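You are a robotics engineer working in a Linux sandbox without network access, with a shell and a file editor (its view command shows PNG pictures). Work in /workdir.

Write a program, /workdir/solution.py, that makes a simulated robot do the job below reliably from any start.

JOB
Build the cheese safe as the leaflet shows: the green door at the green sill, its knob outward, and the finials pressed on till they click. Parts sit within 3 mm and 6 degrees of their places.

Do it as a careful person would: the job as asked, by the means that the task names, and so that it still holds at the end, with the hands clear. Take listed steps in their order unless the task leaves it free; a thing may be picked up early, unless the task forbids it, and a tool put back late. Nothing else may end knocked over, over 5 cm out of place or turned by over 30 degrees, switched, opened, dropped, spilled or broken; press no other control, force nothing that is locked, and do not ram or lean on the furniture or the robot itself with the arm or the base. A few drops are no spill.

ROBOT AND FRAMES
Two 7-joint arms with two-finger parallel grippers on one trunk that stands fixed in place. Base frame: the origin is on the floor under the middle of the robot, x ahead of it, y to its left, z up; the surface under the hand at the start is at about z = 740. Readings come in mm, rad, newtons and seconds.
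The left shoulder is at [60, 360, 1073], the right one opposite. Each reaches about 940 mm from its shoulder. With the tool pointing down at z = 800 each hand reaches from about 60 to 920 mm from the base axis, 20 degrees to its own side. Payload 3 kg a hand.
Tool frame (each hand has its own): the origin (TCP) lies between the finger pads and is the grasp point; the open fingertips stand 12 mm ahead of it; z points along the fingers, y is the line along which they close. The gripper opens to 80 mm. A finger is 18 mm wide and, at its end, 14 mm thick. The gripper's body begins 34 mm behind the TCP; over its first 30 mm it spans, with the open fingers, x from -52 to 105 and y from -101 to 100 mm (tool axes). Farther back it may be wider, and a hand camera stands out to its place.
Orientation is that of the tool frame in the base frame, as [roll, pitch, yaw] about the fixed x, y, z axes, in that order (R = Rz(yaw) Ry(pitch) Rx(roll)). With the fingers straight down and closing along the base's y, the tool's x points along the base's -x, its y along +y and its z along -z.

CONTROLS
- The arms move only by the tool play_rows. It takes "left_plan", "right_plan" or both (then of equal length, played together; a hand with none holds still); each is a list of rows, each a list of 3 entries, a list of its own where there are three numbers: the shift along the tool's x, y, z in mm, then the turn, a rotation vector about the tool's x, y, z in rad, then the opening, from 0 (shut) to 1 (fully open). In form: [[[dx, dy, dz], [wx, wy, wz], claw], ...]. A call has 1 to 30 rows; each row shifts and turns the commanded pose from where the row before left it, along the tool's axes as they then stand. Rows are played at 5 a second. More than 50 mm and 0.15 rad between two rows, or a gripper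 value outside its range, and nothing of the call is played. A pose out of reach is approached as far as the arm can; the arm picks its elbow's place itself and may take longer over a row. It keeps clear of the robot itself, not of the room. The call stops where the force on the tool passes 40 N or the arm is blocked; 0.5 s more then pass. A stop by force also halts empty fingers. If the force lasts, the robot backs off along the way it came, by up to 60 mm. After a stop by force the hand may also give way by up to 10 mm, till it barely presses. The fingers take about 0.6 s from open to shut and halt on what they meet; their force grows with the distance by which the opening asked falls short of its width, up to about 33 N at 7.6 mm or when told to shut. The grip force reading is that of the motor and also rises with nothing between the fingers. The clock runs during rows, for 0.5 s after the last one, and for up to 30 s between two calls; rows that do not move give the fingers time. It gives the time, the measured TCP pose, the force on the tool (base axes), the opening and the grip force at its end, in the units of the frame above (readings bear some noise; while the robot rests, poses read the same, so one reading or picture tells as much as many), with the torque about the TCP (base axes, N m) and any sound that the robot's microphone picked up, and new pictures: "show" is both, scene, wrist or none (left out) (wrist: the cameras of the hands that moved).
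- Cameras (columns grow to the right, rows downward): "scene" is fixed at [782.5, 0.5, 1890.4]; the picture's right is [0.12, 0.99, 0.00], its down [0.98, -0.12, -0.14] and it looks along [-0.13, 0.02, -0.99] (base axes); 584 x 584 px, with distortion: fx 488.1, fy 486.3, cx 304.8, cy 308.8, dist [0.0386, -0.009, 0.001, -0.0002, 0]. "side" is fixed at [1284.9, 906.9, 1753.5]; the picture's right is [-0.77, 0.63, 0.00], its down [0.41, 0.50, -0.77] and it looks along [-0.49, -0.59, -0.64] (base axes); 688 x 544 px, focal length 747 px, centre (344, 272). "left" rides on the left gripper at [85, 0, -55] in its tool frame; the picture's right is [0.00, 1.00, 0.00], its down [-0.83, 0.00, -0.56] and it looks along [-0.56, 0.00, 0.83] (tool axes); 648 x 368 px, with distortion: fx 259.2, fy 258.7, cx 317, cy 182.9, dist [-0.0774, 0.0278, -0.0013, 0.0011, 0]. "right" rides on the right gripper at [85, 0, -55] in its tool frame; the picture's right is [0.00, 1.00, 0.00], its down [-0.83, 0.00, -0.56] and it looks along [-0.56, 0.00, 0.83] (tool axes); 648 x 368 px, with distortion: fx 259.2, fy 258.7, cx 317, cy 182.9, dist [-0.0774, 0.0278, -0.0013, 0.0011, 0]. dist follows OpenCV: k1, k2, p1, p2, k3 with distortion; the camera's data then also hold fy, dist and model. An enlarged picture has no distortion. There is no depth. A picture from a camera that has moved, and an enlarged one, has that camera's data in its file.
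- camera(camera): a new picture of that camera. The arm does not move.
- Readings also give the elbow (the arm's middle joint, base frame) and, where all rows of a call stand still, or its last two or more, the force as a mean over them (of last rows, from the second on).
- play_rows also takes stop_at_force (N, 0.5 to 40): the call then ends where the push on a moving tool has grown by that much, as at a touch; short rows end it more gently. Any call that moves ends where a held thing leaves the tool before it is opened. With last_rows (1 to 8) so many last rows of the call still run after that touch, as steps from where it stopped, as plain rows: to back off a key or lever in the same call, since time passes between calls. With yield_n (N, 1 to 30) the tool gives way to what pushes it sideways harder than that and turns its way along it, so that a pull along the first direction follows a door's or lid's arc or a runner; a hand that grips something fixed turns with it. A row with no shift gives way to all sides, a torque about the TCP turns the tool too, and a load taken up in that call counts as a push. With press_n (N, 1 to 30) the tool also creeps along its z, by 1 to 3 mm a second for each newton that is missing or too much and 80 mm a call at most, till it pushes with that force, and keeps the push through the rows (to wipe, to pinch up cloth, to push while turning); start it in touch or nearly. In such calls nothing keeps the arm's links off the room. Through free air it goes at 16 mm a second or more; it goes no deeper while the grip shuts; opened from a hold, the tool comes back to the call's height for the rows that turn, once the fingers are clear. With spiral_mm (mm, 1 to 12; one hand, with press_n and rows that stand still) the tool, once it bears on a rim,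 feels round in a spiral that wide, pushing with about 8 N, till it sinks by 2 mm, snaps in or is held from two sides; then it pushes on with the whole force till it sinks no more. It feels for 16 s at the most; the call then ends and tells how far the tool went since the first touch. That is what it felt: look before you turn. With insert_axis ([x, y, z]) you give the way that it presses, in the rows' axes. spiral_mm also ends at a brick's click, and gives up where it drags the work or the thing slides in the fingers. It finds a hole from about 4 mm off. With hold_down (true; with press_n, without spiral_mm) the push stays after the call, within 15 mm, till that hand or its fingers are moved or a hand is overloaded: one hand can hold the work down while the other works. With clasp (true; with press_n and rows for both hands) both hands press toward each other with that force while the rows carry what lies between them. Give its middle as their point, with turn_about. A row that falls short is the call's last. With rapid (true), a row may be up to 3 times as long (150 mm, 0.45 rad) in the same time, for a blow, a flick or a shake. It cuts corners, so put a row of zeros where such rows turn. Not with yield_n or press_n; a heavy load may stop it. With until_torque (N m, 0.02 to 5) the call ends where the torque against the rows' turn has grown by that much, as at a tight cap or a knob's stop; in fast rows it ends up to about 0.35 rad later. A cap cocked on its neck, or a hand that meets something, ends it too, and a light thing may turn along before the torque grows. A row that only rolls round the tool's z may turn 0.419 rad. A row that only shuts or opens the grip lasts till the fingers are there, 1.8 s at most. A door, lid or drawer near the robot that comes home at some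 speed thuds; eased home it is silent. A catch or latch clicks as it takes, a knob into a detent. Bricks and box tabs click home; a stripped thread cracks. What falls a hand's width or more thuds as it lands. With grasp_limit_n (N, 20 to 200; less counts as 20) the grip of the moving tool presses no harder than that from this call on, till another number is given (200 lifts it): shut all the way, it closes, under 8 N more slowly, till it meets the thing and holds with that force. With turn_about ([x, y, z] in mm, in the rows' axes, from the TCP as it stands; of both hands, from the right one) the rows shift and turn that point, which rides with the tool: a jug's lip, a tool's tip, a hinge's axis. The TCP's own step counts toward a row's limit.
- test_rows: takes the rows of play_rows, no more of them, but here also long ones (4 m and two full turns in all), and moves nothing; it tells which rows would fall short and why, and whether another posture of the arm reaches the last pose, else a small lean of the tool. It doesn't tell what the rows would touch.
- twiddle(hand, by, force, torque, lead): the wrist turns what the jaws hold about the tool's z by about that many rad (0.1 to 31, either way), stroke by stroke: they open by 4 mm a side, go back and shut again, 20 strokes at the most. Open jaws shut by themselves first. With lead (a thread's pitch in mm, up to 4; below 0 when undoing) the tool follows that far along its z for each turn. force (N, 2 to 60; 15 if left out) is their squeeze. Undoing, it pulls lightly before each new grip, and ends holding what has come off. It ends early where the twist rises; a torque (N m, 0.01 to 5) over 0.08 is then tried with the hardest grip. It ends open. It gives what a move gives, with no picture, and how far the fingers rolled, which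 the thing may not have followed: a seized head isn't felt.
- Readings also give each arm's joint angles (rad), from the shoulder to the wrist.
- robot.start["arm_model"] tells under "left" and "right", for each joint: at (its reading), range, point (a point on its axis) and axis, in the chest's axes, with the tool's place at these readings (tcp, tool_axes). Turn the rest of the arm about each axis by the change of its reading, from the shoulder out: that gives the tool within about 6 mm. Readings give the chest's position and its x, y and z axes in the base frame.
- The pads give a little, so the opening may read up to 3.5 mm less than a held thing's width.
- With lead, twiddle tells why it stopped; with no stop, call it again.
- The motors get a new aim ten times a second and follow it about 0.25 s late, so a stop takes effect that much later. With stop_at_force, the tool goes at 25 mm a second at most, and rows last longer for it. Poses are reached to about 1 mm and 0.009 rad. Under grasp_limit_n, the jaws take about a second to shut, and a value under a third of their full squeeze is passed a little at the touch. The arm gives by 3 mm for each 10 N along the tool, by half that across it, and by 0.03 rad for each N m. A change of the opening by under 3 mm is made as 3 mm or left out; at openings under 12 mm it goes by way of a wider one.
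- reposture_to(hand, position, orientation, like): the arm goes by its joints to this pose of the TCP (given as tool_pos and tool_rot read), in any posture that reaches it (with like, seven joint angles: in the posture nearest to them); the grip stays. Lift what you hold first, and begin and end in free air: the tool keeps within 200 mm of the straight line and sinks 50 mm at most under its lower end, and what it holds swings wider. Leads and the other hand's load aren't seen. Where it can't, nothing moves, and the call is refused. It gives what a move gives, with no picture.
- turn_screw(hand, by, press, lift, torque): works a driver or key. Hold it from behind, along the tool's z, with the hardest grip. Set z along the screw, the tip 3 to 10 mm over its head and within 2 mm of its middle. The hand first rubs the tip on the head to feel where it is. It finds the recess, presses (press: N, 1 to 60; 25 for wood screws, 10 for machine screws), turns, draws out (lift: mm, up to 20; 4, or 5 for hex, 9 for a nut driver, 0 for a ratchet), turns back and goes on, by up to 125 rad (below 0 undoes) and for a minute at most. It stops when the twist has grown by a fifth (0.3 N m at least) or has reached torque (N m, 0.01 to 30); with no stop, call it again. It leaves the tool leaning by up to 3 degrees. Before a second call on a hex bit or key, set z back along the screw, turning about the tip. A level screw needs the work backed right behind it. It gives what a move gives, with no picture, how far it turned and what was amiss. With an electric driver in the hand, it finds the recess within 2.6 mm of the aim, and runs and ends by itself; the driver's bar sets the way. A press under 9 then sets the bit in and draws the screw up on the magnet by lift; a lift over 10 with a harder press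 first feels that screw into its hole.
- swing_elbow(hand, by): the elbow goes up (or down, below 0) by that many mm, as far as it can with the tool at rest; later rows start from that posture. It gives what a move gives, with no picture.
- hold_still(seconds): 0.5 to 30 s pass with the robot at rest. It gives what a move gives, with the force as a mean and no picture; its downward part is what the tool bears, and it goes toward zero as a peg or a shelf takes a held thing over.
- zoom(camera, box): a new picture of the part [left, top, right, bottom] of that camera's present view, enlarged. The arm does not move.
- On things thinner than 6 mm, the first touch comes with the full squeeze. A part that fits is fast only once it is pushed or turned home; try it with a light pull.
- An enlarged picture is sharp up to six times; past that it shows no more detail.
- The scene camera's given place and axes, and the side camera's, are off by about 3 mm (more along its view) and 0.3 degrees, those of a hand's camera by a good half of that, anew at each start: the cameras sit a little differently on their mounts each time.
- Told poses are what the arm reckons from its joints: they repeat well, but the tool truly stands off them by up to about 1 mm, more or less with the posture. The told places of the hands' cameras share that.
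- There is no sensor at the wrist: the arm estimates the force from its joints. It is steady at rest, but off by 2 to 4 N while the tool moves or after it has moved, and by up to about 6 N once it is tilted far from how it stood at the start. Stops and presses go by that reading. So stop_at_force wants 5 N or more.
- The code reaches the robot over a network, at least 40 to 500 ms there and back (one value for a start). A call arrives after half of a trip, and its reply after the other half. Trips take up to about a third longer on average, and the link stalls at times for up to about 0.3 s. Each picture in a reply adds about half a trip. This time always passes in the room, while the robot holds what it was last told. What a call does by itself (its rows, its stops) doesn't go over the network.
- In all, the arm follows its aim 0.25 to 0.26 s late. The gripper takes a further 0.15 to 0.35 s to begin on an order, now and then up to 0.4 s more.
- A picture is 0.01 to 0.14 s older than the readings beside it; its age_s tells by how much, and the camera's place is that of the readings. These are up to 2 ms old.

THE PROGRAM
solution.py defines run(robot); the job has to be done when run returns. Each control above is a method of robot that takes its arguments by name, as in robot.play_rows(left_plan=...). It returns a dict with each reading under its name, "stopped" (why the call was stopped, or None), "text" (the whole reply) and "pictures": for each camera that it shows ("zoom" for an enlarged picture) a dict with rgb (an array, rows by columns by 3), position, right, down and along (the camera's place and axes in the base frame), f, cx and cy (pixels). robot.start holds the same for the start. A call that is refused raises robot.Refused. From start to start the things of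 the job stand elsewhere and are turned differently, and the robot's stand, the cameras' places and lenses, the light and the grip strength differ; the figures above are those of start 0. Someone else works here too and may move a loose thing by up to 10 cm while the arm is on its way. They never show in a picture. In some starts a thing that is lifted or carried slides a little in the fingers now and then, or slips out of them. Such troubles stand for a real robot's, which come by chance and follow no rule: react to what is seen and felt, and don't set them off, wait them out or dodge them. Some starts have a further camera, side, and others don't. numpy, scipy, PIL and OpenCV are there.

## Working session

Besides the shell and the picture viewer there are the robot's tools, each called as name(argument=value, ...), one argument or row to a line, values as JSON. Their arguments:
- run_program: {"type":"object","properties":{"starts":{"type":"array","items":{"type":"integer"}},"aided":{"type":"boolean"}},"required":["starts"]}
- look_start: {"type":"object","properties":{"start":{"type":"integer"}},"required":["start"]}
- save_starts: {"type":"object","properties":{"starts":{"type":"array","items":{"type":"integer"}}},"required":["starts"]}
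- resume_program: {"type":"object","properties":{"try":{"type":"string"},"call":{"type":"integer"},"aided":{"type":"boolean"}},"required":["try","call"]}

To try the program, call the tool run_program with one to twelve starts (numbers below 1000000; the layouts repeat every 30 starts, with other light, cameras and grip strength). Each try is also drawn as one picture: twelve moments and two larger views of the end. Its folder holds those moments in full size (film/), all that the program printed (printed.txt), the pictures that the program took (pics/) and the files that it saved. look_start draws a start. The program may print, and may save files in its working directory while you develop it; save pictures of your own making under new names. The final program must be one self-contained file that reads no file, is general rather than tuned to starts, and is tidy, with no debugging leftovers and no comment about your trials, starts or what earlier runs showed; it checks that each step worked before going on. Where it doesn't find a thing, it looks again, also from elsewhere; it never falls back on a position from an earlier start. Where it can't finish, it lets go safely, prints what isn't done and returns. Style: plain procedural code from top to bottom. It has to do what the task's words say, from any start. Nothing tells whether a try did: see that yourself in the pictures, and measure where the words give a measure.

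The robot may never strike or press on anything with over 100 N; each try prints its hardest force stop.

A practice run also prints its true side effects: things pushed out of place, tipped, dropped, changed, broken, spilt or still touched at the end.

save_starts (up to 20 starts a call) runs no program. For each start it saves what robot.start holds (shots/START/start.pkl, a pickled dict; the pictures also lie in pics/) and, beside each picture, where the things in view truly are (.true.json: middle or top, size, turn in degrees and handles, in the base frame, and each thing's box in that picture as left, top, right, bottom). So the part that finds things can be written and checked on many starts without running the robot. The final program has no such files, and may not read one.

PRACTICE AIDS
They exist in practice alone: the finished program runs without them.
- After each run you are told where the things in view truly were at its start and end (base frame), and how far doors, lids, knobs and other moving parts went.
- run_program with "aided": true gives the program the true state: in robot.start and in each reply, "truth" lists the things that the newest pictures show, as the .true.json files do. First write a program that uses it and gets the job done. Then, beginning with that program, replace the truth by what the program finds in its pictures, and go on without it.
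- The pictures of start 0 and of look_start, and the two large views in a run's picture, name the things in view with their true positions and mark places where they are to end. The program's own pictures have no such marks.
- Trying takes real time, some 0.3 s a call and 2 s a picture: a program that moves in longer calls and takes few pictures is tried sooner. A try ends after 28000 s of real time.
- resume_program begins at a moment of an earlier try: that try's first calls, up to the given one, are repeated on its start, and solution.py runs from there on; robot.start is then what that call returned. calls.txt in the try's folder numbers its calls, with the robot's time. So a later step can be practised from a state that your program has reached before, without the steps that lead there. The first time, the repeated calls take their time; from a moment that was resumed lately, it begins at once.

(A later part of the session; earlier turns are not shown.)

```bash
cd /workdir && cat src/c_search.py; cat lib.py; cat dev/a_log.py dev/c_diag.py dev/l_lower.py
```

```text
# ---------------------------------------------------------------- searching the table

CELL = 3.0
GRID = np.stack(np.meshgrid(np.arange(150, 1080, CELL), np.arange(-690, 690, CELL), indexing="ij"), -1)
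RIM = 80              # cells of padding round the maps


def from_above(view, z):
    """The picture laid out on the level plane at z, and where it covers that plane."""
    pixels = project(view, np.dstack([GRID, np.full(GRID.shape[:2], z)]))
    return sample(view["rgb"], pixels), inside(view, pixels, 3)


def edge_maps(views, z):
    """For twelve directions: how well the views show an edge that runs that way, in the plane at z."""
    maps = np.zeros((12,) + GRID.shape[:2], np.float32)
    for view in views:
        rgb, seen = from_above(view, z)
        scale = (np.linalg.norm(rgb, axis=-1, keepdims=True) + 50) * 4
        gx, gy = (cv2.Sobel(rgb, cv2.CV_32F, dx, dy) / scale for dx, dy in ((0, 1), (1, 0)))
        xx, xy, yy = (gx * gx).sum(-1), (gx * gy).sum(-1), (gy * gy).sum(-1)
        for k in range(12):
            across = ((yy - xx) * np.cos(k * 30 * DEG) - 2 * xy * np.sin(k * 30 * DEG)) / (xx + yy + 0.07 ** 2)
            across = (np.maximum(across, 0) ** 2 * seen).astype(np.float32)
            maps[k] += across - cv2.blur(across, (11, 11))
    return maps / len(views)


def colour_map(views, z, colour):
    return np.mean([colour(rgb) * seen for rgb, seen in (from_above(view, z) for view in views)], 0).astype(np.float32)


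def peaks_of(score, count, spacing):
    score, cells = score.copy(), []
    for _ in range(count):
        cells.append(np.unravel_index(score.argmax(), score.shape))
        score[np.linalg.norm(GRID - GRID[cells[-1]], axis=-1) < spacing] = -np.inf
    return cells


def search(views, model, rest, yaws, marks=(), colour=green, near=None):
    """A few poses at which a thing may be that rests like rest, turned by one of the yaws; the likeliest first.
    marks are points on it that have the colour; near is a point and a radius."""
    edges = carry(rest, model["edges"])
    edges = edges[np.abs(edges[:, 0, 2] - edges[:, 1, 2]) < 1]
    ways = edges[:, 1] - edges[:, 0]
    lengths = np.linalg.norm(ways, axis=1)
    places = np.linspace(0, lengths.sum(), 600, endpoint=False)
    which = np.searchsorted(np.cumsum(lengths), places, side="right")
    points = edges[which, 1] - unit(ways[which]) * (np.cumsum(lengths)[which] - places)[:, None]
    shown = np.flatnonzero(~hidden(9000 * UP, points + 2 * UP, [(pose, half + 1) for pose, half in placed(rest, model["boxes"])]))
    shown = shown[np.linspace(0, len(shown) - 1, 110).astype(int)]
    points, angles = points[shown], np.arctan2(ways[which[shown], 1], ways[which[shown], 0]) / DEG
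    marks = carry(rest, np.reshape(marks, (-1, 3)))
    edge_planes = {z: np.pad(edge_maps(views, z), ((0, 0), (RIM, RIM), (RIM, RIM))) for z in set(np.rint(points[:, 2] / 2) * 2)}
    mark_planes = {z: np.pad(colour_map(views, z, colour), RIM) for z in set(marks[:, 2])}
    rows, columns = GRID.shape[:2]
    best, best_yaw = np.full((rows, columns), -np.inf), np.zeros((rows, columns))
    for yaw in yaws:
        layers = [edge_planes[np.rint(p[2] / 2) * 2][int(np.rint((a + yaw) / 15)) % 12] for p, a in zip(points, angles)]
        layers += [mark_planes[p[2]] for p in marks]
        cells = np.rint(carry(turn("z", yaw), np.vstack([points, marks]))[:, :2] / CELL).astype(int) + RIM
        sums = np.zeros((2, rows, columns), np.float32)
        for k, (layer, (i, j)) in enumerate(zip(layers, cells)):
            sums[int(k >= len(points))] += layer[i:i + rows, j:j + columns]
        score = sums[0] / len(points) * (0.3 + sums[1] / len(marks) if len(marks) else 1)
        best_yaw[score > best] = yaw
        best = np.maximum(best, score)
    if near:
        best[np.linalg.norm(GRID - near[0][:2], axis=-1) > near[1]] = -np.inf
    return [shift(*GRID[cell], 0) @ turn("z", best_yaw[cell]) @ rest for cell in peaks_of(best, 4, 20)]


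def colour_at(views, points, colour=green, boxes=()):
    """The mean of a colour measure at the points, over all views that see them."""
    values = [[]]
    for view in views:
        pixels = project(view, points)
        seen = inside(view, pixels) & ~hidden(view["pose"][:3, 3], points, list(boxes) + view.get("hiders", []))
        values.append(colour(sample(view["rgb"], pixels[None]))[0, seen])
    values = np.concatenate(values)
    return values.mean() if len(values) else 0.0


def green_spot(views, z, boxes, greens, near=None):
    """How clear the best finial-sized green spot in the plane at z is, and its middle.
    boxes may hide it; greens, the boxes of known green things, may also show behind it."""
    points = np.dstack([GRID, np.full(GRID.shape[:2], z)])
    values, seen = zip(*((green(rgb) * seen, seen) for rgb, seen in (from_above(view, z) for view in views)))
    cells = np.nonzero(cv2.dilate(np.max(values, 0), np.ones((3, 3))) > 0.3)
    for view, sees in zip(views, seen):
        eye = view["pose"][:3, 3]
        behind = eye + (points[cells] - eye) * (eye[2] - TABLE) / (eye[2] - z)
        sees[cells] &= ~hidden(eye, points[cells], boxes + view["hiders"]) & ~hidden(eye, behind, greens)
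    value = np.sum(values, 0, where=seen) / np.maximum(np.sum(seen, 0), 1.8)
    score = cv2.GaussianBlur(value, (0, 0), 2) - cv2.GaussianBlur(value, (0, 0), 8)
    if near:
        score[np.linalg.norm(GRID - near[0][:2], axis=-1) > near[1]] = 0
    return score.max(), points[np.unravel_index(score.argmax(), score.shape)]


def green_patch(view, point):
    """The green patch of the picture that lies nearest to the point, as a mask, or None."""
    mask = cv2.morphologyEx((green(cv2.GaussianBlur(view["rgb"], (0, 0), 1.2)) > 0.3).astype(np.uint8), cv2.MORPH_CLOSE, np.ones((7, 7)))
    count, labels, stats, middles = cv2.connectedComponentsWithStats(mask)
    scale = view["f"][0] / np.linalg.norm(point - view["pose"][:3, 3])
    fitting = [k for k in range(1, count) if 200 < stats[k, cv2.CC_STAT_AREA] / scale ** 2 < 2200]
    if not fitting:
        return None
    return labels == min(fitting, key=lambda k: np.linalg.norm(middles[k] - project(view, point)))


def finial_overlap(view, mask, pose):
    """How well a finial at this pose would cover the mask, from 0 to 1."""
    rims = project(view, carry(pose, FINIAL_RIMS)) / 4
    drawn = np.zeros(mask.shape, np.uint8)
    for k in range(len(rims) - 1):
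        cv2.fillConvexPoly(drawn, cv2.convexHull((rims[k:k + 2].reshape(-1, 2) * 16 - 8).astype(np.int32)), 1, shift=4)
    return (drawn & mask).sum() / max((drawn | mask).sum(), 1)


def finial_in(views, point):
    """The pose of the finial that the views show near the point, however it lies, or None.
    The cameras are shifted so that their lines of sight to it meet."""
    masks = [green_patch(view, point) for view in views]
    if any(mask is None for mask in masks):
        return None
    lines = [sight_line(view, np.argwhere(mask).mean(0)[::-1] + 0.5) for view, mask in zip(views, masks)]
    across = [np.eye(3) - np.outer(line, line) for line in lines]
    middle = np.linalg.solve(sum(across) + 1e-3 * np.eye(3), sum(a @ view["pose"][:3, 3] for a, view in zip(across, views)) + 1e-3 * point)
    views = [dict(view, pose=shift(*(a @ (middle - view["pose"][:3, 3]))) @ view["pose"]) for a, view in zip(across, views)]
    masks = [mask[2::4, 2::4].astype(np.uint8) for mask in masks]
    poses = [along((turn("z", yaw) @ turn("y", tip))[:3, 2], middle) @ shift(*-FINIAL_MIDDLE)
             for tip in range(0, 181, 15) for yaw in range(0, 360, 15 if 0 < tip < 180 else 360)]
    poses.sort(key=lambda pose: -sum(finial_overlap(view, mask, pose) for view, mask in zip(views, masks)))
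    flipped = [pose @ shift(*FINIAL_MIDDLE) @ turn("x", 180) @ shift(*-FINIAL_MIDDLE) for pose in poses[:2]]
    fits = [fit(views, FINIAL, pose, (3, 3, 3, 12, 12, 0), pose @ shift(*FINIAL_MIDDLE)) for pose in poses[:3] + flipped]
    pose, support = max(fits, key=lambda found: found[1])
    return pose if support > 0.3 else None


def agreement(views, model, pose, others=()):
    """The number of the model's edge points that the views bear out, less a toll on each one."""
    _, found, strengths = edge_evidence(views, model, pose, pose, np.full(6, 1e-6), others, most=5000)
    return ((strengths * np.exp(-0.5 * (found / 1.5) ** 2)).max(1) - 0.35).sum()


def surface_points(views):
    """Points on what the first view shows, found by matching it with views from close by."""
    first, eye = views[0], views[0]["pose"][:3, 3]
    pixels = np.dstack(np.meshgrid(*(np.arange(n) + 0.5 for n in first["size"])))
    rays = np.dstack([(pixels - first["c"]) / first["f"], np.ones(pixels.shape[:2])]) @ first["pose"][:3, :3].T
    rays /= np.maximum(-rays[..., 2:], 0.05)
    details = [np.log(view["rgb"] + 12) - cv2.GaussianBlur(np.log(view["rgb"] + 12), (0, 0), 4) for view in views]
    heights = np.arange(TABLE - 9, TABLE + 230, 3)
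    costs = np.zeros((len(heights),) + pixels.shape[:2], np.float32)
    for cost, z in zip(costs, heights):
        for view, detail in zip(views[1:], details[1:]):
            moved = sample(detail, project(view, eye + rays * (eye[2] - z)))
            miss, total = (cv2.GaussianBlur(a.sum(-1) + 1e-4, (0, 0), 2) for a in ((moved - details[0]) ** 2, moved ** 2 + details[0] ** 2))
            cost += miss / total / (len(views) - 1)
    best = costs.argmin(0)
    rival = np.where(np.abs(np.arange(len(heights))[:, None, None] - best) > 4, costs, 9).min(0)
    return (eye + rays * (eye[2] - heights[best])[..., None])[costs.min(0) < np.minimum(0.35, 0.6 * rival)]


def unexplained(points, boxes):
    """The points, thinned out, that lie neither on the table nor on one of the boxes."""
    points = np.unique(np.rint(points[points[:, 2] > TABLE + 10] / 4), axis=0) * 4
    for pose, half in boxes:
        points = points[(np.abs(carry(inverse(pose), points)) > half + [9, 9, 7]).any(1)]
    return points


def bars_in(points, count):
    """Poses at the middles of post-sized bars among the points, z along them; the best filled and freest first."""
    pairs = points[np.random.default_rng(0).integers(len(points), size=(20000, 2))] if len(points) else np.zeros((0, 2, 3))
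    bars, best = [], []
    for a, b in pairs[np.abs(np.linalg.norm(pairs[:, 1] - pairs[:, 0], axis=1) - 95) < 45][:1500]:
        bar = along(b - a, (a + b) / 2, UP)
        for _ in range(2):
            local = carry(inverse(bar), points)
            off = np.where(np.abs(local[:, 2]) < 100, np.hypot(local[:, 0], local[:, 1]), np.inf)
            core, shell = off < 18, (off > 24) & (off < 36)
            if core.sum() > 20:
                bar = along(np.linalg.eigh(np.cov(points[core].T))[1][:, 2], points[core].mean(0), UP)
        if core.sum() > 20:
            filled, crowded = (np.sqrt(np.bincount((local[part, 2] // 10 + 10).astype(int))).sum() for part in (core, shell))
            bars.append((filled - crowded, bar @ shift(0, 0, np.percentile(carry(inverse(bar), points[core])[:, 2], [2, 98]).mean())))
    for _, bar in sorted(bars, key=lambda found: -found[0]):
        if len(best) < count and all(apart(bar, other)[0] > 45 or abs(bar[:3, 2] @ other[:3, 2]) < 0.95 for other in best):
            best.append(bar)
    return best


def fit_post(views, middle, others):
    """The pose of a post whose middle is near the given pose, whichever way round it is, and how well it fits."""
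    ways = [turn("x", flip) @ inverse(POST_MIDDLE) for flip in (0, 180)]
    starts = [middle @ turn("z", roll) @ way for way in ways for roll in (0, 30, 60)]
    middle = best_fit(views, POST, starts, (8, 8, 16, 5, 5, 17), middle, others)[0] @ POST_MIDDLE
    pose = max((middle @ shift(0, 0, z) @ way for way in ways for z in range(-24, 25, 2)), key=lambda p: agreement(views, POST_ENDS, p, others))
    return best_fit(views, POST, [pose @ spin for spin in spins(90)], (3, 3, 3, 2, 2, 6), pose @ POST_MIDDLE, others)
import glob,pickle,json,time
for _f in sorted(glob.glob('/workdir/src/*.py')): exec(compile(open(_f).read(),_f,'exec'))
from PIL import Image
def L(f): return pickle.load(open(f,'rb'))
def draw(view,items,scale=1,others=()):
    im=cv2.resize(np.clip(view['rgb'],0,255).astype(np.uint8),None,fx=scale,fy=scale,interpolation=cv2.INTER_CUBIC)
    for (m,T),col in zip(items,[(0,255,255),(255,0,255),(255,255,255),(0,0,255)]*9):
        P,_=edge_points(view,m,T,others,1500)
        for u in project(view,P): cv2.circle(im,tuple(np.rint((u*scale-.5)*8).astype(int)),6,col,-1,cv2.LINE_AA,3)
    return im
def tile(ims,out,cols):
    w=max(i.shape[1] for i in ims);h=max(i.shape[0] for i in ims)
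    W=Image.new('RGB',(cols*w,(len(ims)+cols-1)//cols*h))
    for k,i in enumerate(ims): W.paste(Image.fromarray(i),(k%cols*w,k//cols*h))
    W.save(out)
def show(T): return f"{np.round(T[:3,3],2).tolist()} yaw {heading(T):.2f} lean {lean(T):.2f}"
def runs(n): return sorted(glob.glob(f"/workdir/runs/{n}" if "_" in str(n) else f"/workdir/runs/{int(n):03d}_*"))[0]+"/"
def picture(d,tag):
    if isinstance(tag,int): tag=[f.split('/')[-1][:-5] for f in sorted(glob.glob(d+'pics/*.json'),key=lambda f:int(f.split('/')[-1].split('_')[0])) if '/000_' not in f and 'true' not in f][tag]
    p=json.load(open(d+'pics/'+tag+'.json')); p['rgb']=np.array(Image.open(d+'pics/'+tag+'.png').convert('RGB')); return p
def loadfit(n,k):
    d=runs(n); f=dict(L(d+'fits.pkl')[k])
    f['views']=[dict(v,rgb=as_view(picture(d,v['tag']))['rgb']) for v in f['views']]
    if isinstance(f['model'],str): f['model']=SHAPES[f['model']]
    return f
def load_things(run,n):
    T,arm=L(runs(run)+f'things{n}.pkl'); THINGS.clear(); THINGS.update(T)
    STATE.update(arm=arm,dice=np.random.default_rng(0),setbacks=0)
def why(name,grips,spare):
    ob=obstacles_but(name); out=[]
    for c,g,turns,thick in grips:
        for P in THINGS[name]['pose']@turns@g:
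            if abs(P[2,1])>.72 or P[2,2]>0.2: continue
            P=P[None]; out.append((round(lean(P[0]@DOWN)),round(heading(P[0]@DOWN)),g[:3,3].round().tolist(),round(way_gaps(P,PALM,ob)[0]),round(way_gaps(P,finger_boxes(thick+spare),ob)[0]),round(way_gaps(P,PALM,boxes_of(name))[0]),[round(float(pose_costs(h,P,thick+spare,ob)[0]),1) for h in HANDS]))
    return out
def sp(p): return f"{p['hand']} c{p['cost']:.1f} to {p['finish'].__name__} grip {p['grip'][:3,3].round().tolist()} tilt {lean(p['pick']@DOWN):.0f}/{lean(p['place']@DOWN):.0f} yaw {heading(p['pick']@DOWN):.0f}/{heading(p['place']@DOWN):.0f} at {p['place'][:3,3].round().tolist()}"
def unbuild():
    for k,x in enumerate(RACK_SLOTS,1):
        add_thing(f"post {k}",THINGS['rack']['pose']@shift(x,100,26),'rack'); add_thing(f"panel {k}" if k<4 else 'door',THINGS['rack']['pose']@shift(x,-40,12),'rack')
    add_thing('roof',THINGS['board']['pose']@shift(-30,0,22),'board')
    for n in named('finial'):
        if n in built(): del THINGS[n]


# ================================================================ DEV
import pickle, time as _time
_print=print
_LOG=open('log.txt','w')
def print(*a,**k):
    _print(*a,file=_LOG,flush=True)
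    if not str(a[0]).startswith((' ','#','TRUTH','FOUND','KEYS')): _print(*a,f"#{DEV['n']}")
DEV={'seen':set(),'n':0,'pic':0,'fits':[],'t0':_time.time()}
def _show(T): return f"{np.round(T[:3,3],1).tolist()} y{heading(T):.1f} l{lean(T):.1f}"
class _Robot:
    def __init__(s,r): s.r=r; s.start=r.start; s.Refused=r.Refused
    def __getattr__(s,n):
        f=getattr(s.r,n)
        def g(**k):
            DEV['n']+=1
            try: r=f(**k)
            except s.r.Refused as e:
                print(f"    #{DEV['n']} {n} REFUSED {str(e)[:200]}"); raise
            if n=='test_rows':
                if 'every row is in reach' not in r['text']: print('    test_rows',r['text'][:400].replace('\n',' / '))
                DEV['tr']=1; return r
            DEV.setdefault('calls',[]).append((n,k,{a:b for a,b in r.items() if a not in('pictures','truth')}))
            for c,p in (r.get('pictures') or {}).items(): p['tag']=DEV['pic']; DEV['pic']+=1
            if 'truth' in r and r['truth']:
                DEV['truth']=r['truth']
                new=[x for x in r['truth'] if 'centre' in x and (x['name'],str(x['centre']),x.get('tilt')) not in DEV['seen']]
                DEV['seen']|={(x['name'],str(x['centre']),x.get('tilt')) for x in new}
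                if not r.get('pictures'): new=[x for x in new if min(np.linalg.norm(np.array(x['centre'])-r[h+'_tool_pos']) for h in HANDS)>110]
                if new: print(f"      true#{DEV['n']}",'; '.join(f"{x['name'].split()[-1]} {[int(v) for v in x['centre']]} {x.get('yaw') or 0:.0f}"+(f" t{x['tilt']:.0f}" if x.get('tilt') else '') for x in new))
            ex=[l for l in r['text'].split('\n') if l and not l.startswith(('left_','right_','chest','time','left joints','right joints','truth','stops so far'))]
            if n in('play_rows','reposture_to','hold_still') and (r['stopped'] or ex):
                h='left' if 'left_plan' in k or k.get('hand')=='left' else 'right'
                print(f"    #{DEV['n']} {h[0]} {r[h+'_tool_pos']} F{r[h+'_force']} w{r[h+'_width']} {({a:b for a,b in k.items() if 'plan' not in a and a!='insert_axis'} if n=='play_rows' else n)} | "+' / '.join(ex).replace('the force on the tool changed by as much as was asked','TOUCH').replace("; the commanded pose now lies on the row's line, as far along as the tool got",'')[:260])
            return r
        return g
_as_view=as_view
def as_view(p,correction=(0,0,0)):
    v=_as_view(p,correction); v['tag']=p.get('tag'); return v
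def _kind(model): return next((k for k,m in SHAPES.items() if m['edges'].shape==model['edges'].shape and np.allclose(m['edges'],model['edges'],atol=1e-4)),'comb')
_fit=fit
def fit(views,model,pose,spread,axes=None,others=()):
    P,s=_fit(views,model,pose,spread,axes,others)
    if not DEV.get('quiet'):
        A=pose if axes is None else axes; D=inverse(A)@P@inverse(pose)@A
        kind=_kind(model)
        print(f"    fit{len(DEV['fits'])} {kind} {[v.get('tag') for v in views]} s{s:.2f} d{np.round(D[:3,3],1).tolist()} r{np.round(rotvec(D[:3,:3])/DEG,1).tolist()} -> {_show(P)}")
        DEV['fits'].append(dict(views=[{k:x for k,x in v.items() if k!='rgb'} for v in views],model=kind if kind!='comb' else model,pose=pose,spread=spread,axes=axes,others=others,result=P))
    return P,s
_approach=approach
def approach(name,plans):
    p=_approach(name,plans)
    print(f"#{DEV['n']} t{STATE['reading']['time']:.0f} plan {name}:", f"{p['hand']} c{p['cost']:.1f} to {p['finish'].__name__} {p['place'][:2,3].round().tolist()} h{p['grip'][2,3]:.0f} tilt {lean(p['pick']@DOWN):.0f}/{lean(p['place']@DOWN):.0f} yaw {heading(p['pick']@DOWN):.0f}/{heading(p['place']@DOWN):.0f} q{p['posture'].round(1).tolist()} w{p['thick']}")
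    return p
_run=run
def run(robot):
    for c,p in (robot.start.get('pictures') or {}).items(): p['tag']=f'000_{c}'
    DEV['truth']=robot.start.get('truth'); DEV['seen']={(x['name'],str(x.get('centre')),x.get('tilt')) for x in DEV['truth'] or []}
    try: _run(_Robot(robot))
    finally:
        pickle.dump(DEV['fits'],open('fits.pkl','wb')); pickle.dump(DEV['calls'],open('calls.pkl','wb')); print('calls',DEV['n'],'sim',STATE['reading']['time'],'real',round(_time.time()-DEV['t0']))
def _truth_dump(tag):
    t=[]
    for c in STATE['camera']:
        if c not in HANDS: STATE['robot'].camera(camera=c); t+=DEV['truth'] or []
    t={(x['name'],str(x.get('centre'))):x for x in t}.values()
    print('TRUTH',tag,'; '.join(f"{x['name'].split()[-1]} {[int(v) for v in x['centre']]} {x.get('yaw') or 0:.0f}"+(f" t{x['tilt']}" if x.get('tilt') else '') for x in t if 'centre' in x and x['name'].split()[-1] in('floor','post','panel','door','roof','finial')))
_ts=take_stock
def take_stock(n):
    DEV['quiet']=n==0
    try: _ts(n)
    finally:
        DEV['quiet']=False
        if n: _truth_dump('at stock'); pickle.dump(({k:{a:b for a,b in t.items() if a!='way_back'} for k,t in THINGS.items()},STATE['arm']),open(f'things{n}.pkl','wb'))
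    print('FOUND','; '.join(f"{n} {_show(t['pose'])}" for n,t in THINGS.items() if 'seat' not in t and (n.split()[0] not in('post','panel','door') or t['pose'][2,2]<.99)))
_find=find
def find(kind,views,near=None):
    P=_find(kind,views,near)
    m=SEARCHES[kind]
    print('    find',kind,None if P is None else (round(_fit(views,m[0],P,(1,1,3,0,0,.5))[1],2), float(round(colour_at(views,carry(P,m[3]),m[4]),2)) if m[3] else ''))
    return P
_rg=read_grooves
def read_grooves(name,views):
    DEV['quiet']=True
    try: _rg(name,views)
    finally: DEV['quiet']=False
    P=THINGS[name]['pose']; print('    grooves',name,_show(P))
_fi=finial_in
def finial_in(views,point):
    DEV['quiet']=True; P=_fi(views,point); DEV['quiet']=False
    print('    finial_in',[v['tag'] for v in views],np.round(point).tolist(),None if P is None else (np.round(carry(P,[0,0,16.5]),1).tolist(),np.round(P[:3,2],2).tolist()))
    return P
_bf=best_fit
def best_fit(views,model,starts,spread,axes=None,others=()):
    q=DEV.get('quiet'); DEV['quiet']=True
    P,s=_bf(views,model,starts,spread,axes,others); DEV['quiet']=q
    pose=starts[0]; A=pose if axes is None else axes; D=inverse(A)@P@inverse(pose)@A
    kind=_kind(model)
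    print(f"    fit{len(DEV['fits'])} {kind}{'H' if DEV.get('held') else '' if len(starts)==1 else '*'} {[v.get('tag') for v in views]} s{s:.2f} d{np.round(D[:3,3],1).tolist()} r{np.round(rotvec(D[:3,:3])/DEG,1).tolist()} -> {_show(P)}")
    if DEV.get('held') and (apart(D,np.eye(4))[0]>5 or apart(D,np.eye(4))[1]>4): print(f"SLID {kind} #{DEV['n']} s{s:.2f} d{np.round(D[:3,3],1).tolist()} r{np.round(rotvec(D[:3,:3])/DEG,1).tolist()}")
    DEV['fits'].append(dict(views=[{k:x for k,x in v.items() if k!='rgb'} for v in views],model=kind if kind!='comb' else model,pose=pose,starts=starts,spread=spread,axes=axes,others=others,result=P))
    return P,s
_rh=refit_held
def refit_held(name,views):
    DEV['held']=True
    try: _rh(name,views)
    finally: DEV['held']=False
_fp=fit_post
def fit_post(views,middle,others):
    DEV['quiet']=True; P,s=_fp(views,middle,others); DEV['quiet']=False
    print(f"    fit_post from {middle[:3,3].round().tolist()} s{s:.2f} mid {carry(P,[0,0,78]).round(1).tolist()} z{P[:3,2].round(2).tolist()} x{P[:3,0].round(2).tolist()}")
    return P,s
_gs=green_spot
def green_spot(*a):
    r=_gs(*a); print(f"    green {r[0]:.2f} {r[1].tolist()}"); return r
PATIENCE=6
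_lower=lower
def lower(name,goal,entry,started=lambda:True):
    DEV['info']=''
    r=_lower(name,goal,entry,started)
    print(f"    LOWER {name} {r} {DEV['info']}")
    if not r: print(f"miss {name} {DEV['info']}")
    return r
_enters=enters
def enters(name,bearer):
    b=carry(THINGS[name]["pose"], PANEL_FEET); r=_enters(name,bearer)
    DEV['info']+=f" enters {(b-carry(THINGS[name]['pose'], PANEL_FEET))[:,2].round(1).tolist()}"
    return r
_bp=between_posts
def between_posts(seat,hand):
    P=_bp(seat,hand); print('    between',(carry(inverse(seat)@P,PANEL_FEET)-PANEL_FEET)[:,:2].round(1).tolist()); return P
```

```bash
cd /workdir && cp -r src src_v9 && cat src/b_vision.py; grep -v "^TRUTH\|^FOUND" runs/039_start30/log.txt | grep -v "^    fit[0-9]\|grooves\|find " | cut -c1-190 | tail -60
```

```text
# ---------------------------------------------------------------- pictures

def as_view(picture, correction=(0, 0, 0)):
    """A picture with its camera's pose; correction moves the camera along its own axes."""
    axes = np.column_stack([picture["right"], picture["down"], picture["along"]])
    rgb = np.asarray(picture["rgb"])
    return {"pose": frame(Rotation.from_matrix(axes).as_matrix(), picture["position"]) @ shift(*correction),
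            "f": np.array([picture["f"], picture.get("fy", picture["f"])]), "c": np.array([picture["cx"], picture["cy"]]),
            "dist": picture.get("dist"), "size": np.array(rgb.shape[1::-1]),
            "rgb": cv2.GaussianBlur(rgb.astype(np.float32), (0, 0), 0.6)}


def project(view, points):
    """Pixels of points in the base frame; those behind the camera land far outside."""
    local = (np.asarray(points, float) - view["pose"][:3, 3]) @ view["pose"][:3, :3]
    depth = np.maximum(local[..., 2], 1.0)
    x, y = local[..., 0] / depth, local[..., 1] / depth
    if view["dist"] is not None:
        k1, k2, p1, p2, k3 = view["dist"]
        r2 = np.minimum(x * x + y * y, 3.0)
        gain = 1 + r2 * (k1 + r2 * (k2 + r2 * k3))
        x, y = x * gain + 2 * p1 * x * y + p2 * (r2 + 2 * x * x), y * gain + p1 * (r2 + 2 * y * y) + 2 * p2 * x * y
    pixels = np.stack([x, y], -1) * view["f"] + view["c"]
    return np.where(local[..., 2:] > 1.0, np.clip(pixels, -1e4, 1e4), -1e4)


def sight_line(view, pixel):
    flat = (np.asarray(pixel, float) - view["c"]) / view["f"]
    if view["dist"] is not None:
        flat = cv2.undistortPoints(flat.reshape(1, 1, 2), np.eye(3), np.array(view["dist"], float)).ravel()
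    return unit(view["pose"][:3, :3] @ [flat[0], flat[1], 1.0])


def inside(view, pixels, border=2):
    return np.all((pixels > border) & (pixels < view["size"] - border), -1)


def sample(image, pixels):
    """Image values at an (n, m, 2) array of pixel places."""
    grid = (pixels - 0.5).astype(np.float32)
    return cv2.remap(image, grid[..., 0], grid[..., 1], cv2.INTER_LINEAR, borderMode=cv2.BORDER_REPLICATE)


def green(rgb):
    """How green each colour is, from 0 to 1."""
    return np.clip(10 * (rgb[..., 1] - np.maximum(rgb[..., 0], rgb[..., 2])) / (rgb[..., 1] + 12), 0, 1)


def cool(rgb):
    """How far each colour is from that of wood, from 0 to 1."""
    return np.clip(7 * ((rgb[..., 1] + 4) / (rgb[..., 0] + 6) - 0.76), 0, 1)


def white(rgb):
    return np.clip(5 * (rgb.min(-1) / (rgb.max(-1) + 20) - 0.5), 0, 1)


def hidden(eye, points, boxes):
    """Which points lie behind or inside one of the boxes, seen from eye."""
    if not len(boxes) or not len(points):
        return np.zeros(len(points), bool)
    poses, halves = np.array([b[0] for b in boxes]), np.array([b[1] for b in boxes]) - 0.15
    start = np.einsum("bji,bj->bi", poses[:, :3, :3], eye - poses[:, :3, 3])[:, None]
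    way = (points - eye) @ poses[:, :3, :3]
    way[np.abs(way) < 1e-9] = 1e-9
    a, b = (-halves[:, None] - start) / way, (halves[:, None] - start) / way
    enter, leave = np.minimum(a, b).max(-1), np.maximum(a, b).min(-1)
    return ((enter < leave) & (enter < 1) & (leave > 0)).any(0)


def behind_turned(eye, points, at, profile):
    """Which points are hidden by a turned solid; all in the solid's own frame."""
    steps = np.concatenate([np.arange(0.5, 6, 0.75), np.arange(6, 60, 2.0)])
    way = points[:, None] + unit(eye - points)[:, None] * steps[:, None] - at
    radius = np.interp(way[..., 2], profile[:, 1], profile[:, 0], left=0, right=0)
    return (np.hypot(way[..., 0], way[..., 1]) < radius - 0.12).any(1)


def turned_edges(eye, at, profile):
    """The rims of a turned solid and the lines where it turns away from the eye."""
    edges = [e for radius, z in profile for e in circle(at[0], at[1], at[2] + z, radius)]
    eye = eye - at
    for (r0, z0), (r1, z1) in zip(profile, profile[1:]):
        cosine = (r0 + (r1 - r0) * (eye[2] - z0) / (z1 - z0)) / max(np.hypot(eye[0], eye[1]), 1e-6)
        if abs(cosine) < 1:
            for side in (-1, 1):
                a = np.arctan2(eye[1], eye[0]) + side * np.arccos(cosine)
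                edges.append(at + np.array([[r * np.cos(a), r * np.sin(a), z] for r, z in ((r0, z0), (r1, z1))]))
    return edges


def edge_points(view, model, pose, others, most):
    """Points on the model's edges that this view can see, and the edges' directions there."""
    eye = view["pose"][:3, 3]
    own_eye = carry(inverse(pose), eye)
    edges = list(model["edges"]) + [e for at, profile in model["turned"] for e in turned_edges(own_eye, at, profile)]
    edges = np.array(edges)
    ends = carry(pose, edges)
    depth = np.maximum((ends - eye) @ view["pose"][:3, 2], 20.0)
    across = np.linalg.norm(np.cross(ends[:, 1] - ends[:, 0], unit(ends.mean(1) - eye)), axis=1)
    length = across * view["f"][0] / depth.mean(1)
    count = np.clip(np.ceil(length / 5), 1, 150).astype(int)
    which = np.repeat(np.arange(len(edges)), count)
    part = np.concatenate([(np.arange(n) + 0.5) / n for n in count])[:, None]
    own = edges[which, 0] * (1 - part) + edges[which, 1] * part
    points = carry(pose, own)
    keep = np.flatnonzero(inside(view, project(view, points), 4) & (length[which] > 0.8))
    keep = keep[~hidden(eye, points[keep], placed(pose, model["boxes"]) + list(others) + view.get("hiders", []))]
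    for at, profile in model["turned"]:
        keep = keep[~behind_turned(own_eye, own[keep], at, profile)]
    if len(keep) > most:
        keep = keep[np.linspace(0, len(keep) - 1, most).astype(int)]
    return points[keep], unit(ends[which[keep], 1] - ends[which[keep], 0])


def edges_near(view, pixels, normals, reach, most=8):
    """Across each point: how far off the strongest edges of the picture lie (px), and how marked they are (0 to 1)."""
    offsets = np.arange(-reach - 2, reach + 2.1, 0.5 if reach < 16 else 1.0)
    step = offsets[1] - offsets[0]
    line = pixels[:, None] + normals[:, None] * offsets[:, None]
    tangents = normals[:, None, ::-1] * [-1, 1]
    colours = np.mean([sample(view["rgb"], line + tangents * k) for k in (-3, -1.5, 0, 1.5, 3)], 0)
    span = int(round(1 / step))
    slope = np.zeros(colours.shape[:2])
    slope[:, span:-span] = (np.linalg.norm(colours[:, 2 * span:] - colours[:, :-2 * span], axis=-1)
                            / (np.linalg.norm(colours[:, span:-span], axis=-1) + 50))
    left, mid, right = slope[:, :-2], slope[:, 1:-1], slope[:, 2:]
    peaks = np.where((mid > left) & (mid >= right) & (left > 0) & (right > 0) & inside(view, line[:, 1:-1], 1), mid, 0)
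    best = np.argsort(-peaks, 1)[:, :most]
    left, mid, right, height = (np.take_along_axis(a, best, 1) for a in (left, mid, right, peaks))
    where = offsets[1:-1][best] + step * np.clip(0.5 * (left - right) / (left - 2 * mid + right - 1e-9), -0.5, 0.5)
    return where, height ** 2 / (height ** 2 + 0.04 ** 2)


def nudged(pose, axes, change):
    """The pose shifted by change[:3] and turned by change[3:] (rad), along and about the given axes."""
    return axes @ frame(Rotation.from_rotvec(change[3:]).as_matrix(), change[:3]) @ inverse(axes) @ pose


def edge_evidence(views, model, pose, axes, spread, others, most=450):
    """For each visible edge point: its motion across the edge per unit of spread, the picture's edges
    near it, and their strength. Distances count in units of what a good fit may miss by."""
    moves, found, strengths = [], [], []
    for view in views:
        points, ways = edge_points(view, model, pose, others, most)
        if not len(points):
            continue
        pixels = project(view, points)
        normals = unit(project(view, points + 0.1 * ways) - pixels)[:, ::-1] * [-1, 1]
        motions = [np.tile(a, (len(points), 1)) for a in axes[:3, :3].T]
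        motions += [np.cross(a, points - axes[:3, 3]) for a in axes[:3, :3].T]
        move = np.column_stack([((project(view, points + 1e-3 * m) - pixels) * normals).sum(1) * 1e3 for m in motions]) * spread
        depth = (points - view["pose"][:3, 3]) @ view["pose"][:3, 2]
        slack = np.hypot(0.45, 0.13 * view["f"][0] / depth)[:, None]
        reach = np.clip(np.percentile(np.linalg.norm(move, axis=1), 90) * 1.2 + 3 * slack.mean(), 3, 160)
        where, strength = edges_near(view, pixels, normals, int(reach))
        moves.append(move / slack)
        found.append(where / slack)
        strengths.append(strength)
    if not moves:
        return np.zeros((0, 6)), np.zeros((0, 8)), np.zeros((0, 8))
    return np.vstack(moves), np.vstack(found), np.vstack(strengths)


def settle(moves, found, strengths, guesses, widths, middle):
    """Lets each guess slide to the nearest agreement of model and picture; gives the guesses and, for a shift
    along each axis, the share of the edges that would tell of it and that the pictures bear out."""
    weight = 40.0 / len(moves)
    for width in widths:
        miss = found[None] - (guesses @ moves.T)[..., None]
        pull = strengths * np.exp(-0.5 * (miss / width) ** 2)
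        nearest = pull.argmax(-1)[..., None]
        miss, pull = np.take_along_axis(miss, nearest, -1)[..., 0], np.take_along_axis(pull, nearest, -1)[..., 0]
        stiff = np.einsum("gn,ni,nj->gij", pull * weight / width ** 2, moves, moves) + 2 * np.eye(6)
        force = (pull * weight / width ** 2 * miss) @ moves + 2 * (middle - guesses)
        guesses = guesses + np.linalg.solve(stiff, force[..., None])[..., 0]
    return guesses, pull @ (np.abs(moves[:, :3]) / np.abs(moves[:, :3]).sum(0))


def fit(views, model, pose, spread, axes=None, others=()):
    """The pose near the given one at which the model's edges lie on the pictures' edges, and how well they do (0 to 1).
    spread: how far it may be off along (mm) and about (degrees) the axes; others: boxes that may hide it."""
    axes = pose if axes is None else axes
    spread = np.array(spread, float) * [1, 1, 1, DEG, DEG, DEG] + 1e-6
    moves, found, strengths = edge_evidence(views, model, pose, axes, spread, others)
    if len(moves) < 12:
        return pose, 0.0
    trials = np.vstack([np.zeros(6), qmc.Sobol(6, seed=1).random_base2(12) * 2 - 1])
    sizes = np.sqrt((moves ** 2).mean(0))
    width = 1.5
    while np.prod(np.maximum(sizes / width, 1)) > len(trials) / 4:
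        width *= 1.15
    few = np.linspace(0, len(moves) - 1, min(len(moves), 250)).astype(int)
    grid = np.arange(-200, 201) * width / 4
    table = (strengths[few, :, None] * np.exp(-0.5 * ((found[few, :, None] - grid) / width) ** 2)).max(1)
    cells = np.clip(np.rint(trials @ moves[few].T * 4 / width).astype(int) + 200, 0, 400)
    best = np.argsort(-table[np.arange(len(few)), cells].mean(1))[:40]
    widths = np.concatenate([np.geomspace(width, 1.2, 8), [1.2, 1.2]])
    guesses, support = settle(moves[few], found[few], strengths[few], np.vstack([trials[best], trials[:1]]), widths, 0)
    change = guesses[np.argmax((support.mean(1) + support.min(1)) / 2 - 0.01 * (guesses ** 2).sum(1))]
    for widths in ((2.5, 2, 1.5, 1.2), (1.5, 1.2, 1.2)):
        now = nudged(pose, axes, change * spread)
        moves, found, strengths = edge_evidence(views, model, now, nudged(axes, axes, change * spread), spread * 0.1, others)
        if len(moves) < 12:
            return now, 0.0
        step, support = settle(moves * 10, found, strengths, np.zeros((1, 6)), widths, -change)
        change = change + step[0]
    return nudged(pose, axes, change * spread), float(support.min())


def best_fit(views, model, starts, spread, axes=None, others=()):
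    """The best of the fits from several poses; the first has a small lead. Given axes ride along with the thing."""
    fits = [fit(views, model, start, spread, None if axes is None else start @ inverse(starts[0]) @ axes, others) for start in starts]
    return fits[np.argmax([support + 0.03 * (k == 0) for k, (_, support) in enumerate(fits)])]
Taking stock again: the post 3 was not found
    fit_post from [524.0, 118.0, 1046.0] s0.33 mid [530.3, 117.8, 1031.4] z[-0.01, -0.04, -1.0] x[-0.89, 0.45, -0.01]
    fit_post from [733.0, 47.0, 749.0] s0.27 mid [731.0, 88.9, 746.7] z[-0.03, 1.0, 0.02] x[0.36, 0.03, -0.93]
    fit_post from [328.0, -47.0, 774.0] s0.14 mid [323.2, -43.0, 771.9] z[-0.73, 0.59, 0.35] x[0.21, -0.29, 0.93]
    fit_post from [422.0, -53.0, 755.0] s0.14 mid [418.7, -49.7, 752.8] z[-0.36, -0.93, -0.03] x[-0.55, 0.19, 0.81]
    fit_post from [530.0, 118.0, 1039.0] s0.13 mid [534.9, 122.7, 1031.3] z[0.01, -0.05, -1.0] x[-0.92, 0.38, -0.02]
Taking stock again: the post 3 is not where it was
    fit_post from [530.0, 118.0, 1039.0] s0.15 mid [523.0, 120.9, 1022.7] z[0.02, 0.03, 1.0] x[-0.87, 0.5, -0.0]
    fit_post from [382.0, 42.0, 753.0] s0.20 mid [377.8, 44.0, 752.9] z[-0.8, 0.6, -0.06] x[0.6, 0.78, -0.17]
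    fit_post from [476.0, 222.0, 754.0] s0.10 mid [482.6, 239.1, 758.1] z[0.03, 1.0, 0.03] x[-0.07, -0.02, 1.0]
    fit_post from [421.0, -46.0, 755.0] s0.13 mid [417.7, -70.9, 758.3] z[-0.19, -0.98, -0.0] x[-0.97, 0.19, -0.18]
Taking stock again: the post 3 was not found
    fit_post from [530.0, 118.0, 1039.0] s0.14 mid [537.9, 114.3, 1046.8] z[-0.01, 0.06, 1.0] x[-0.0, 1.0, -0.06]
    fit_post from [598.0, 433.0, 754.0] s0.44 mid [565.6, 426.3, 742.0] z[-1.0, 0.05, -0.01] x[0.04, 0.89, 0.46]
    fit_post from [566.0, 190.0, 753.0] s0.17 mid [565.2, 196.5, 753.9] z[-1.0, 0.04, -0.01] x[0.02, 0.23, -0.97]
    fit_post from [476.0, 256.0, 757.0] s0.18 mid [476.6, 252.9, 756.9] z[-0.04, 1.0, 0.06] x[-0.46, -0.07, 0.89]
    fit_post from [574.0, 426.0, 742.0] s0.31 mid [565.4, 429.8, 738.2] z[-1.0, 0.04, 0.0] x[0.04, 0.97, 0.25]
    finial_in [93, 94] [738.0, 216.0, 767.0] ([737.3, 215.6, 768.9], [0.04, 0.01, 1.0])
    finial_in [95, 96] [740.0, 276.0, 767.0] ([739.9, 276.8, 769.0], [-0.01, -0.02, 1.0])
#222 t520 plan post 4: right c0.5 to set_in [700.0, -22.0] h135 tilt 0/0 yaw 180/-174 q[0.2, 0.3, 0.1, 1.6, -0.1, 1.2, -2.8] w24
SLID post #231 s0.71 d[-0.8, -1.5, 13.9] r[0.4, 0.1, -0.2]
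      true#232 post [588, -43, 779] 108 t90
    #232 r [707.7, -21.9, 1012.0] F[-0.2, 0.5, -0.8] w0.0 {} | heard: thud / stopped in row 5 (right hand): the held thing left the tool; the commanded pose is now the measured one
Taking stock again: the post 4 slipped out of the fingers
      true#233 post [588, -43, 776] 156 t90
    fit_post from [706.0, -20.0, 933.0] s0.08 mid [704.1, -17.9, 916.0] z[0.05, 0.01, 1.0] x[-0.01, 1.0, -0.01]
    fit_post from [590.0, -44.0, 776.0] s0.32 mid [588.7, -39.4, 781.7] z[-0.93, -0.36, -0.02] x[-0.1, 0.3, -0.95]
    fit_post from [658.0, -17.0, 773.0] s0.11 mid [650.4, -26.3, 776.6] z[0.9, 0.39, -0.21] x[0.18, 0.09, 0.98]
    fit_post from [492.0, -70.0, 765.0] s0.12 mid [487.6, -66.6, 762.2] z[-0.96, -0.21, -0.2] x[-0.21, 0.04, 0.98]
    fit_post from [596.0, -37.0, 782.0] s0.42 mid [588.5, -42.6, 776.2] z[-0.94, -0.35, -0.0] x[0.0, -0.0, -1.0]
    finial_in [119, 120] [737.0, 216.0, 767.0] ([737.7, 216.3, 768.9], [-0.01, 0.01, 1.0])
    finial_in [121, 122] [740.0, 277.0, 767.0] ([740.6, 276.1, 769.5], [-0.0, -0.0, 1.0])
#286 t664 plan post 4: left c5.4 to pass_and_set_in [629.0, -28.0] h35 tilt 0/0 yaw 20/20 q[0.4, 0.4, 0.3, 1.6, -0.1, 1.2, 1.0] w24
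      true#312 post [524, 120, 1031] -84
    #317 r [523.4, 121.8, 899.5] F[1.7, 0.4, 0.2] w24.0 {'stop_at_force': 8} | stopped in row 7 (right hand): TOUCH
    LOWER post 4 True 
#323 t737 plan post 1: right c0.3 to set_in [542.0, -38.0] h135 tilt 0/0 yaw 89/96 q[0.2, -0.1, 0.2, 2.2, 0.0, 1.0, -1.1] w24
    #336 r [540.4, -38.6, 898.6] F[1.3, 0.0, -0.5] w23.6 {'stop_at_force': 8} | stopped in row 7 (right hand): TOUCH
    LOWER post 1 True 
Taking stock again: there is no way to take the next part
    finial_in [141, 142] [738.0, 216.0, 767.0] ([738.0, 215.7, 768.7], [0.0, 0.01, 1.0])
    finial_in [143, 144] [741.0, 276.0, 767.0] ([740.2, 275.7, 768.4], [0.0, 0.0, 1.0])
Taking stock again: there is no way to take the next part
    finial_in [153, 154] [738.0, 216.0, 767.0] ([736.8, 216.0, 769.3], [0.01, 0.0, 1.0])
    finial_in [155, 156] [740.0, 276.0, 767.0] ([739.6, 276.0, 768.9], [0.01, 0.0, 1.0])
Taking stock again: there is no way to take the next part
    finial_in [165, 166] [737.0, 216.0, 767.0] ([738.0, 216.3, 769.9], [-0.0, 0.01, 1.0])
    finial_in [167, 168] [740.0, 276.0, 767.0] ([740.7, 275.9, 769.8], [-0.0, 0.01, 1.0])
Taking stock again: there is no way to take the next part
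    finial_in [177, 178] [738.0, 216.0, 767.0] ([737.7, 215.8, 768.8], [0.0, 0.01, 1.0])
    finial_in [179, 180] [741.0, 276.0, 767.0] ([739.9, 276.6, 769.7], [-0.0, -0.0, 1.0])
Taking stock again: there is no way to take the next part
    finial_in [189, 190] [738.0, 216.0, 767.0] ([737.6, 216.1, 769.9], [-0.01, 0.0, 1.0])
    finial_in [191, 192] [740.0, 277.0, 767.0] ([739.8, 276.8, 768.3], [-0.01, -0.01, 1.0])
Taking stock again: there is no way to take the next part
    finial_in [201, 202] [738.0, 216.0, 767.0] ([736.9, 216.0, 769.3], [0.01, 0.0, 1.0])
    finial_in [203, 204] [740.0, 277.0, 767.0] ([740.4, 276.3, 767.9], [-0.01, 0.0, 1.0])
Taking stock again: there is no way to take the next part
Not done: the post 3 is not in place; the panel 1 is not in place; the panel 2 is not in place; the panel 3 is not in place; the door is not in place; the roof is not in place; the finial 1 
calls 478 sim 1071.3 real 1418
```

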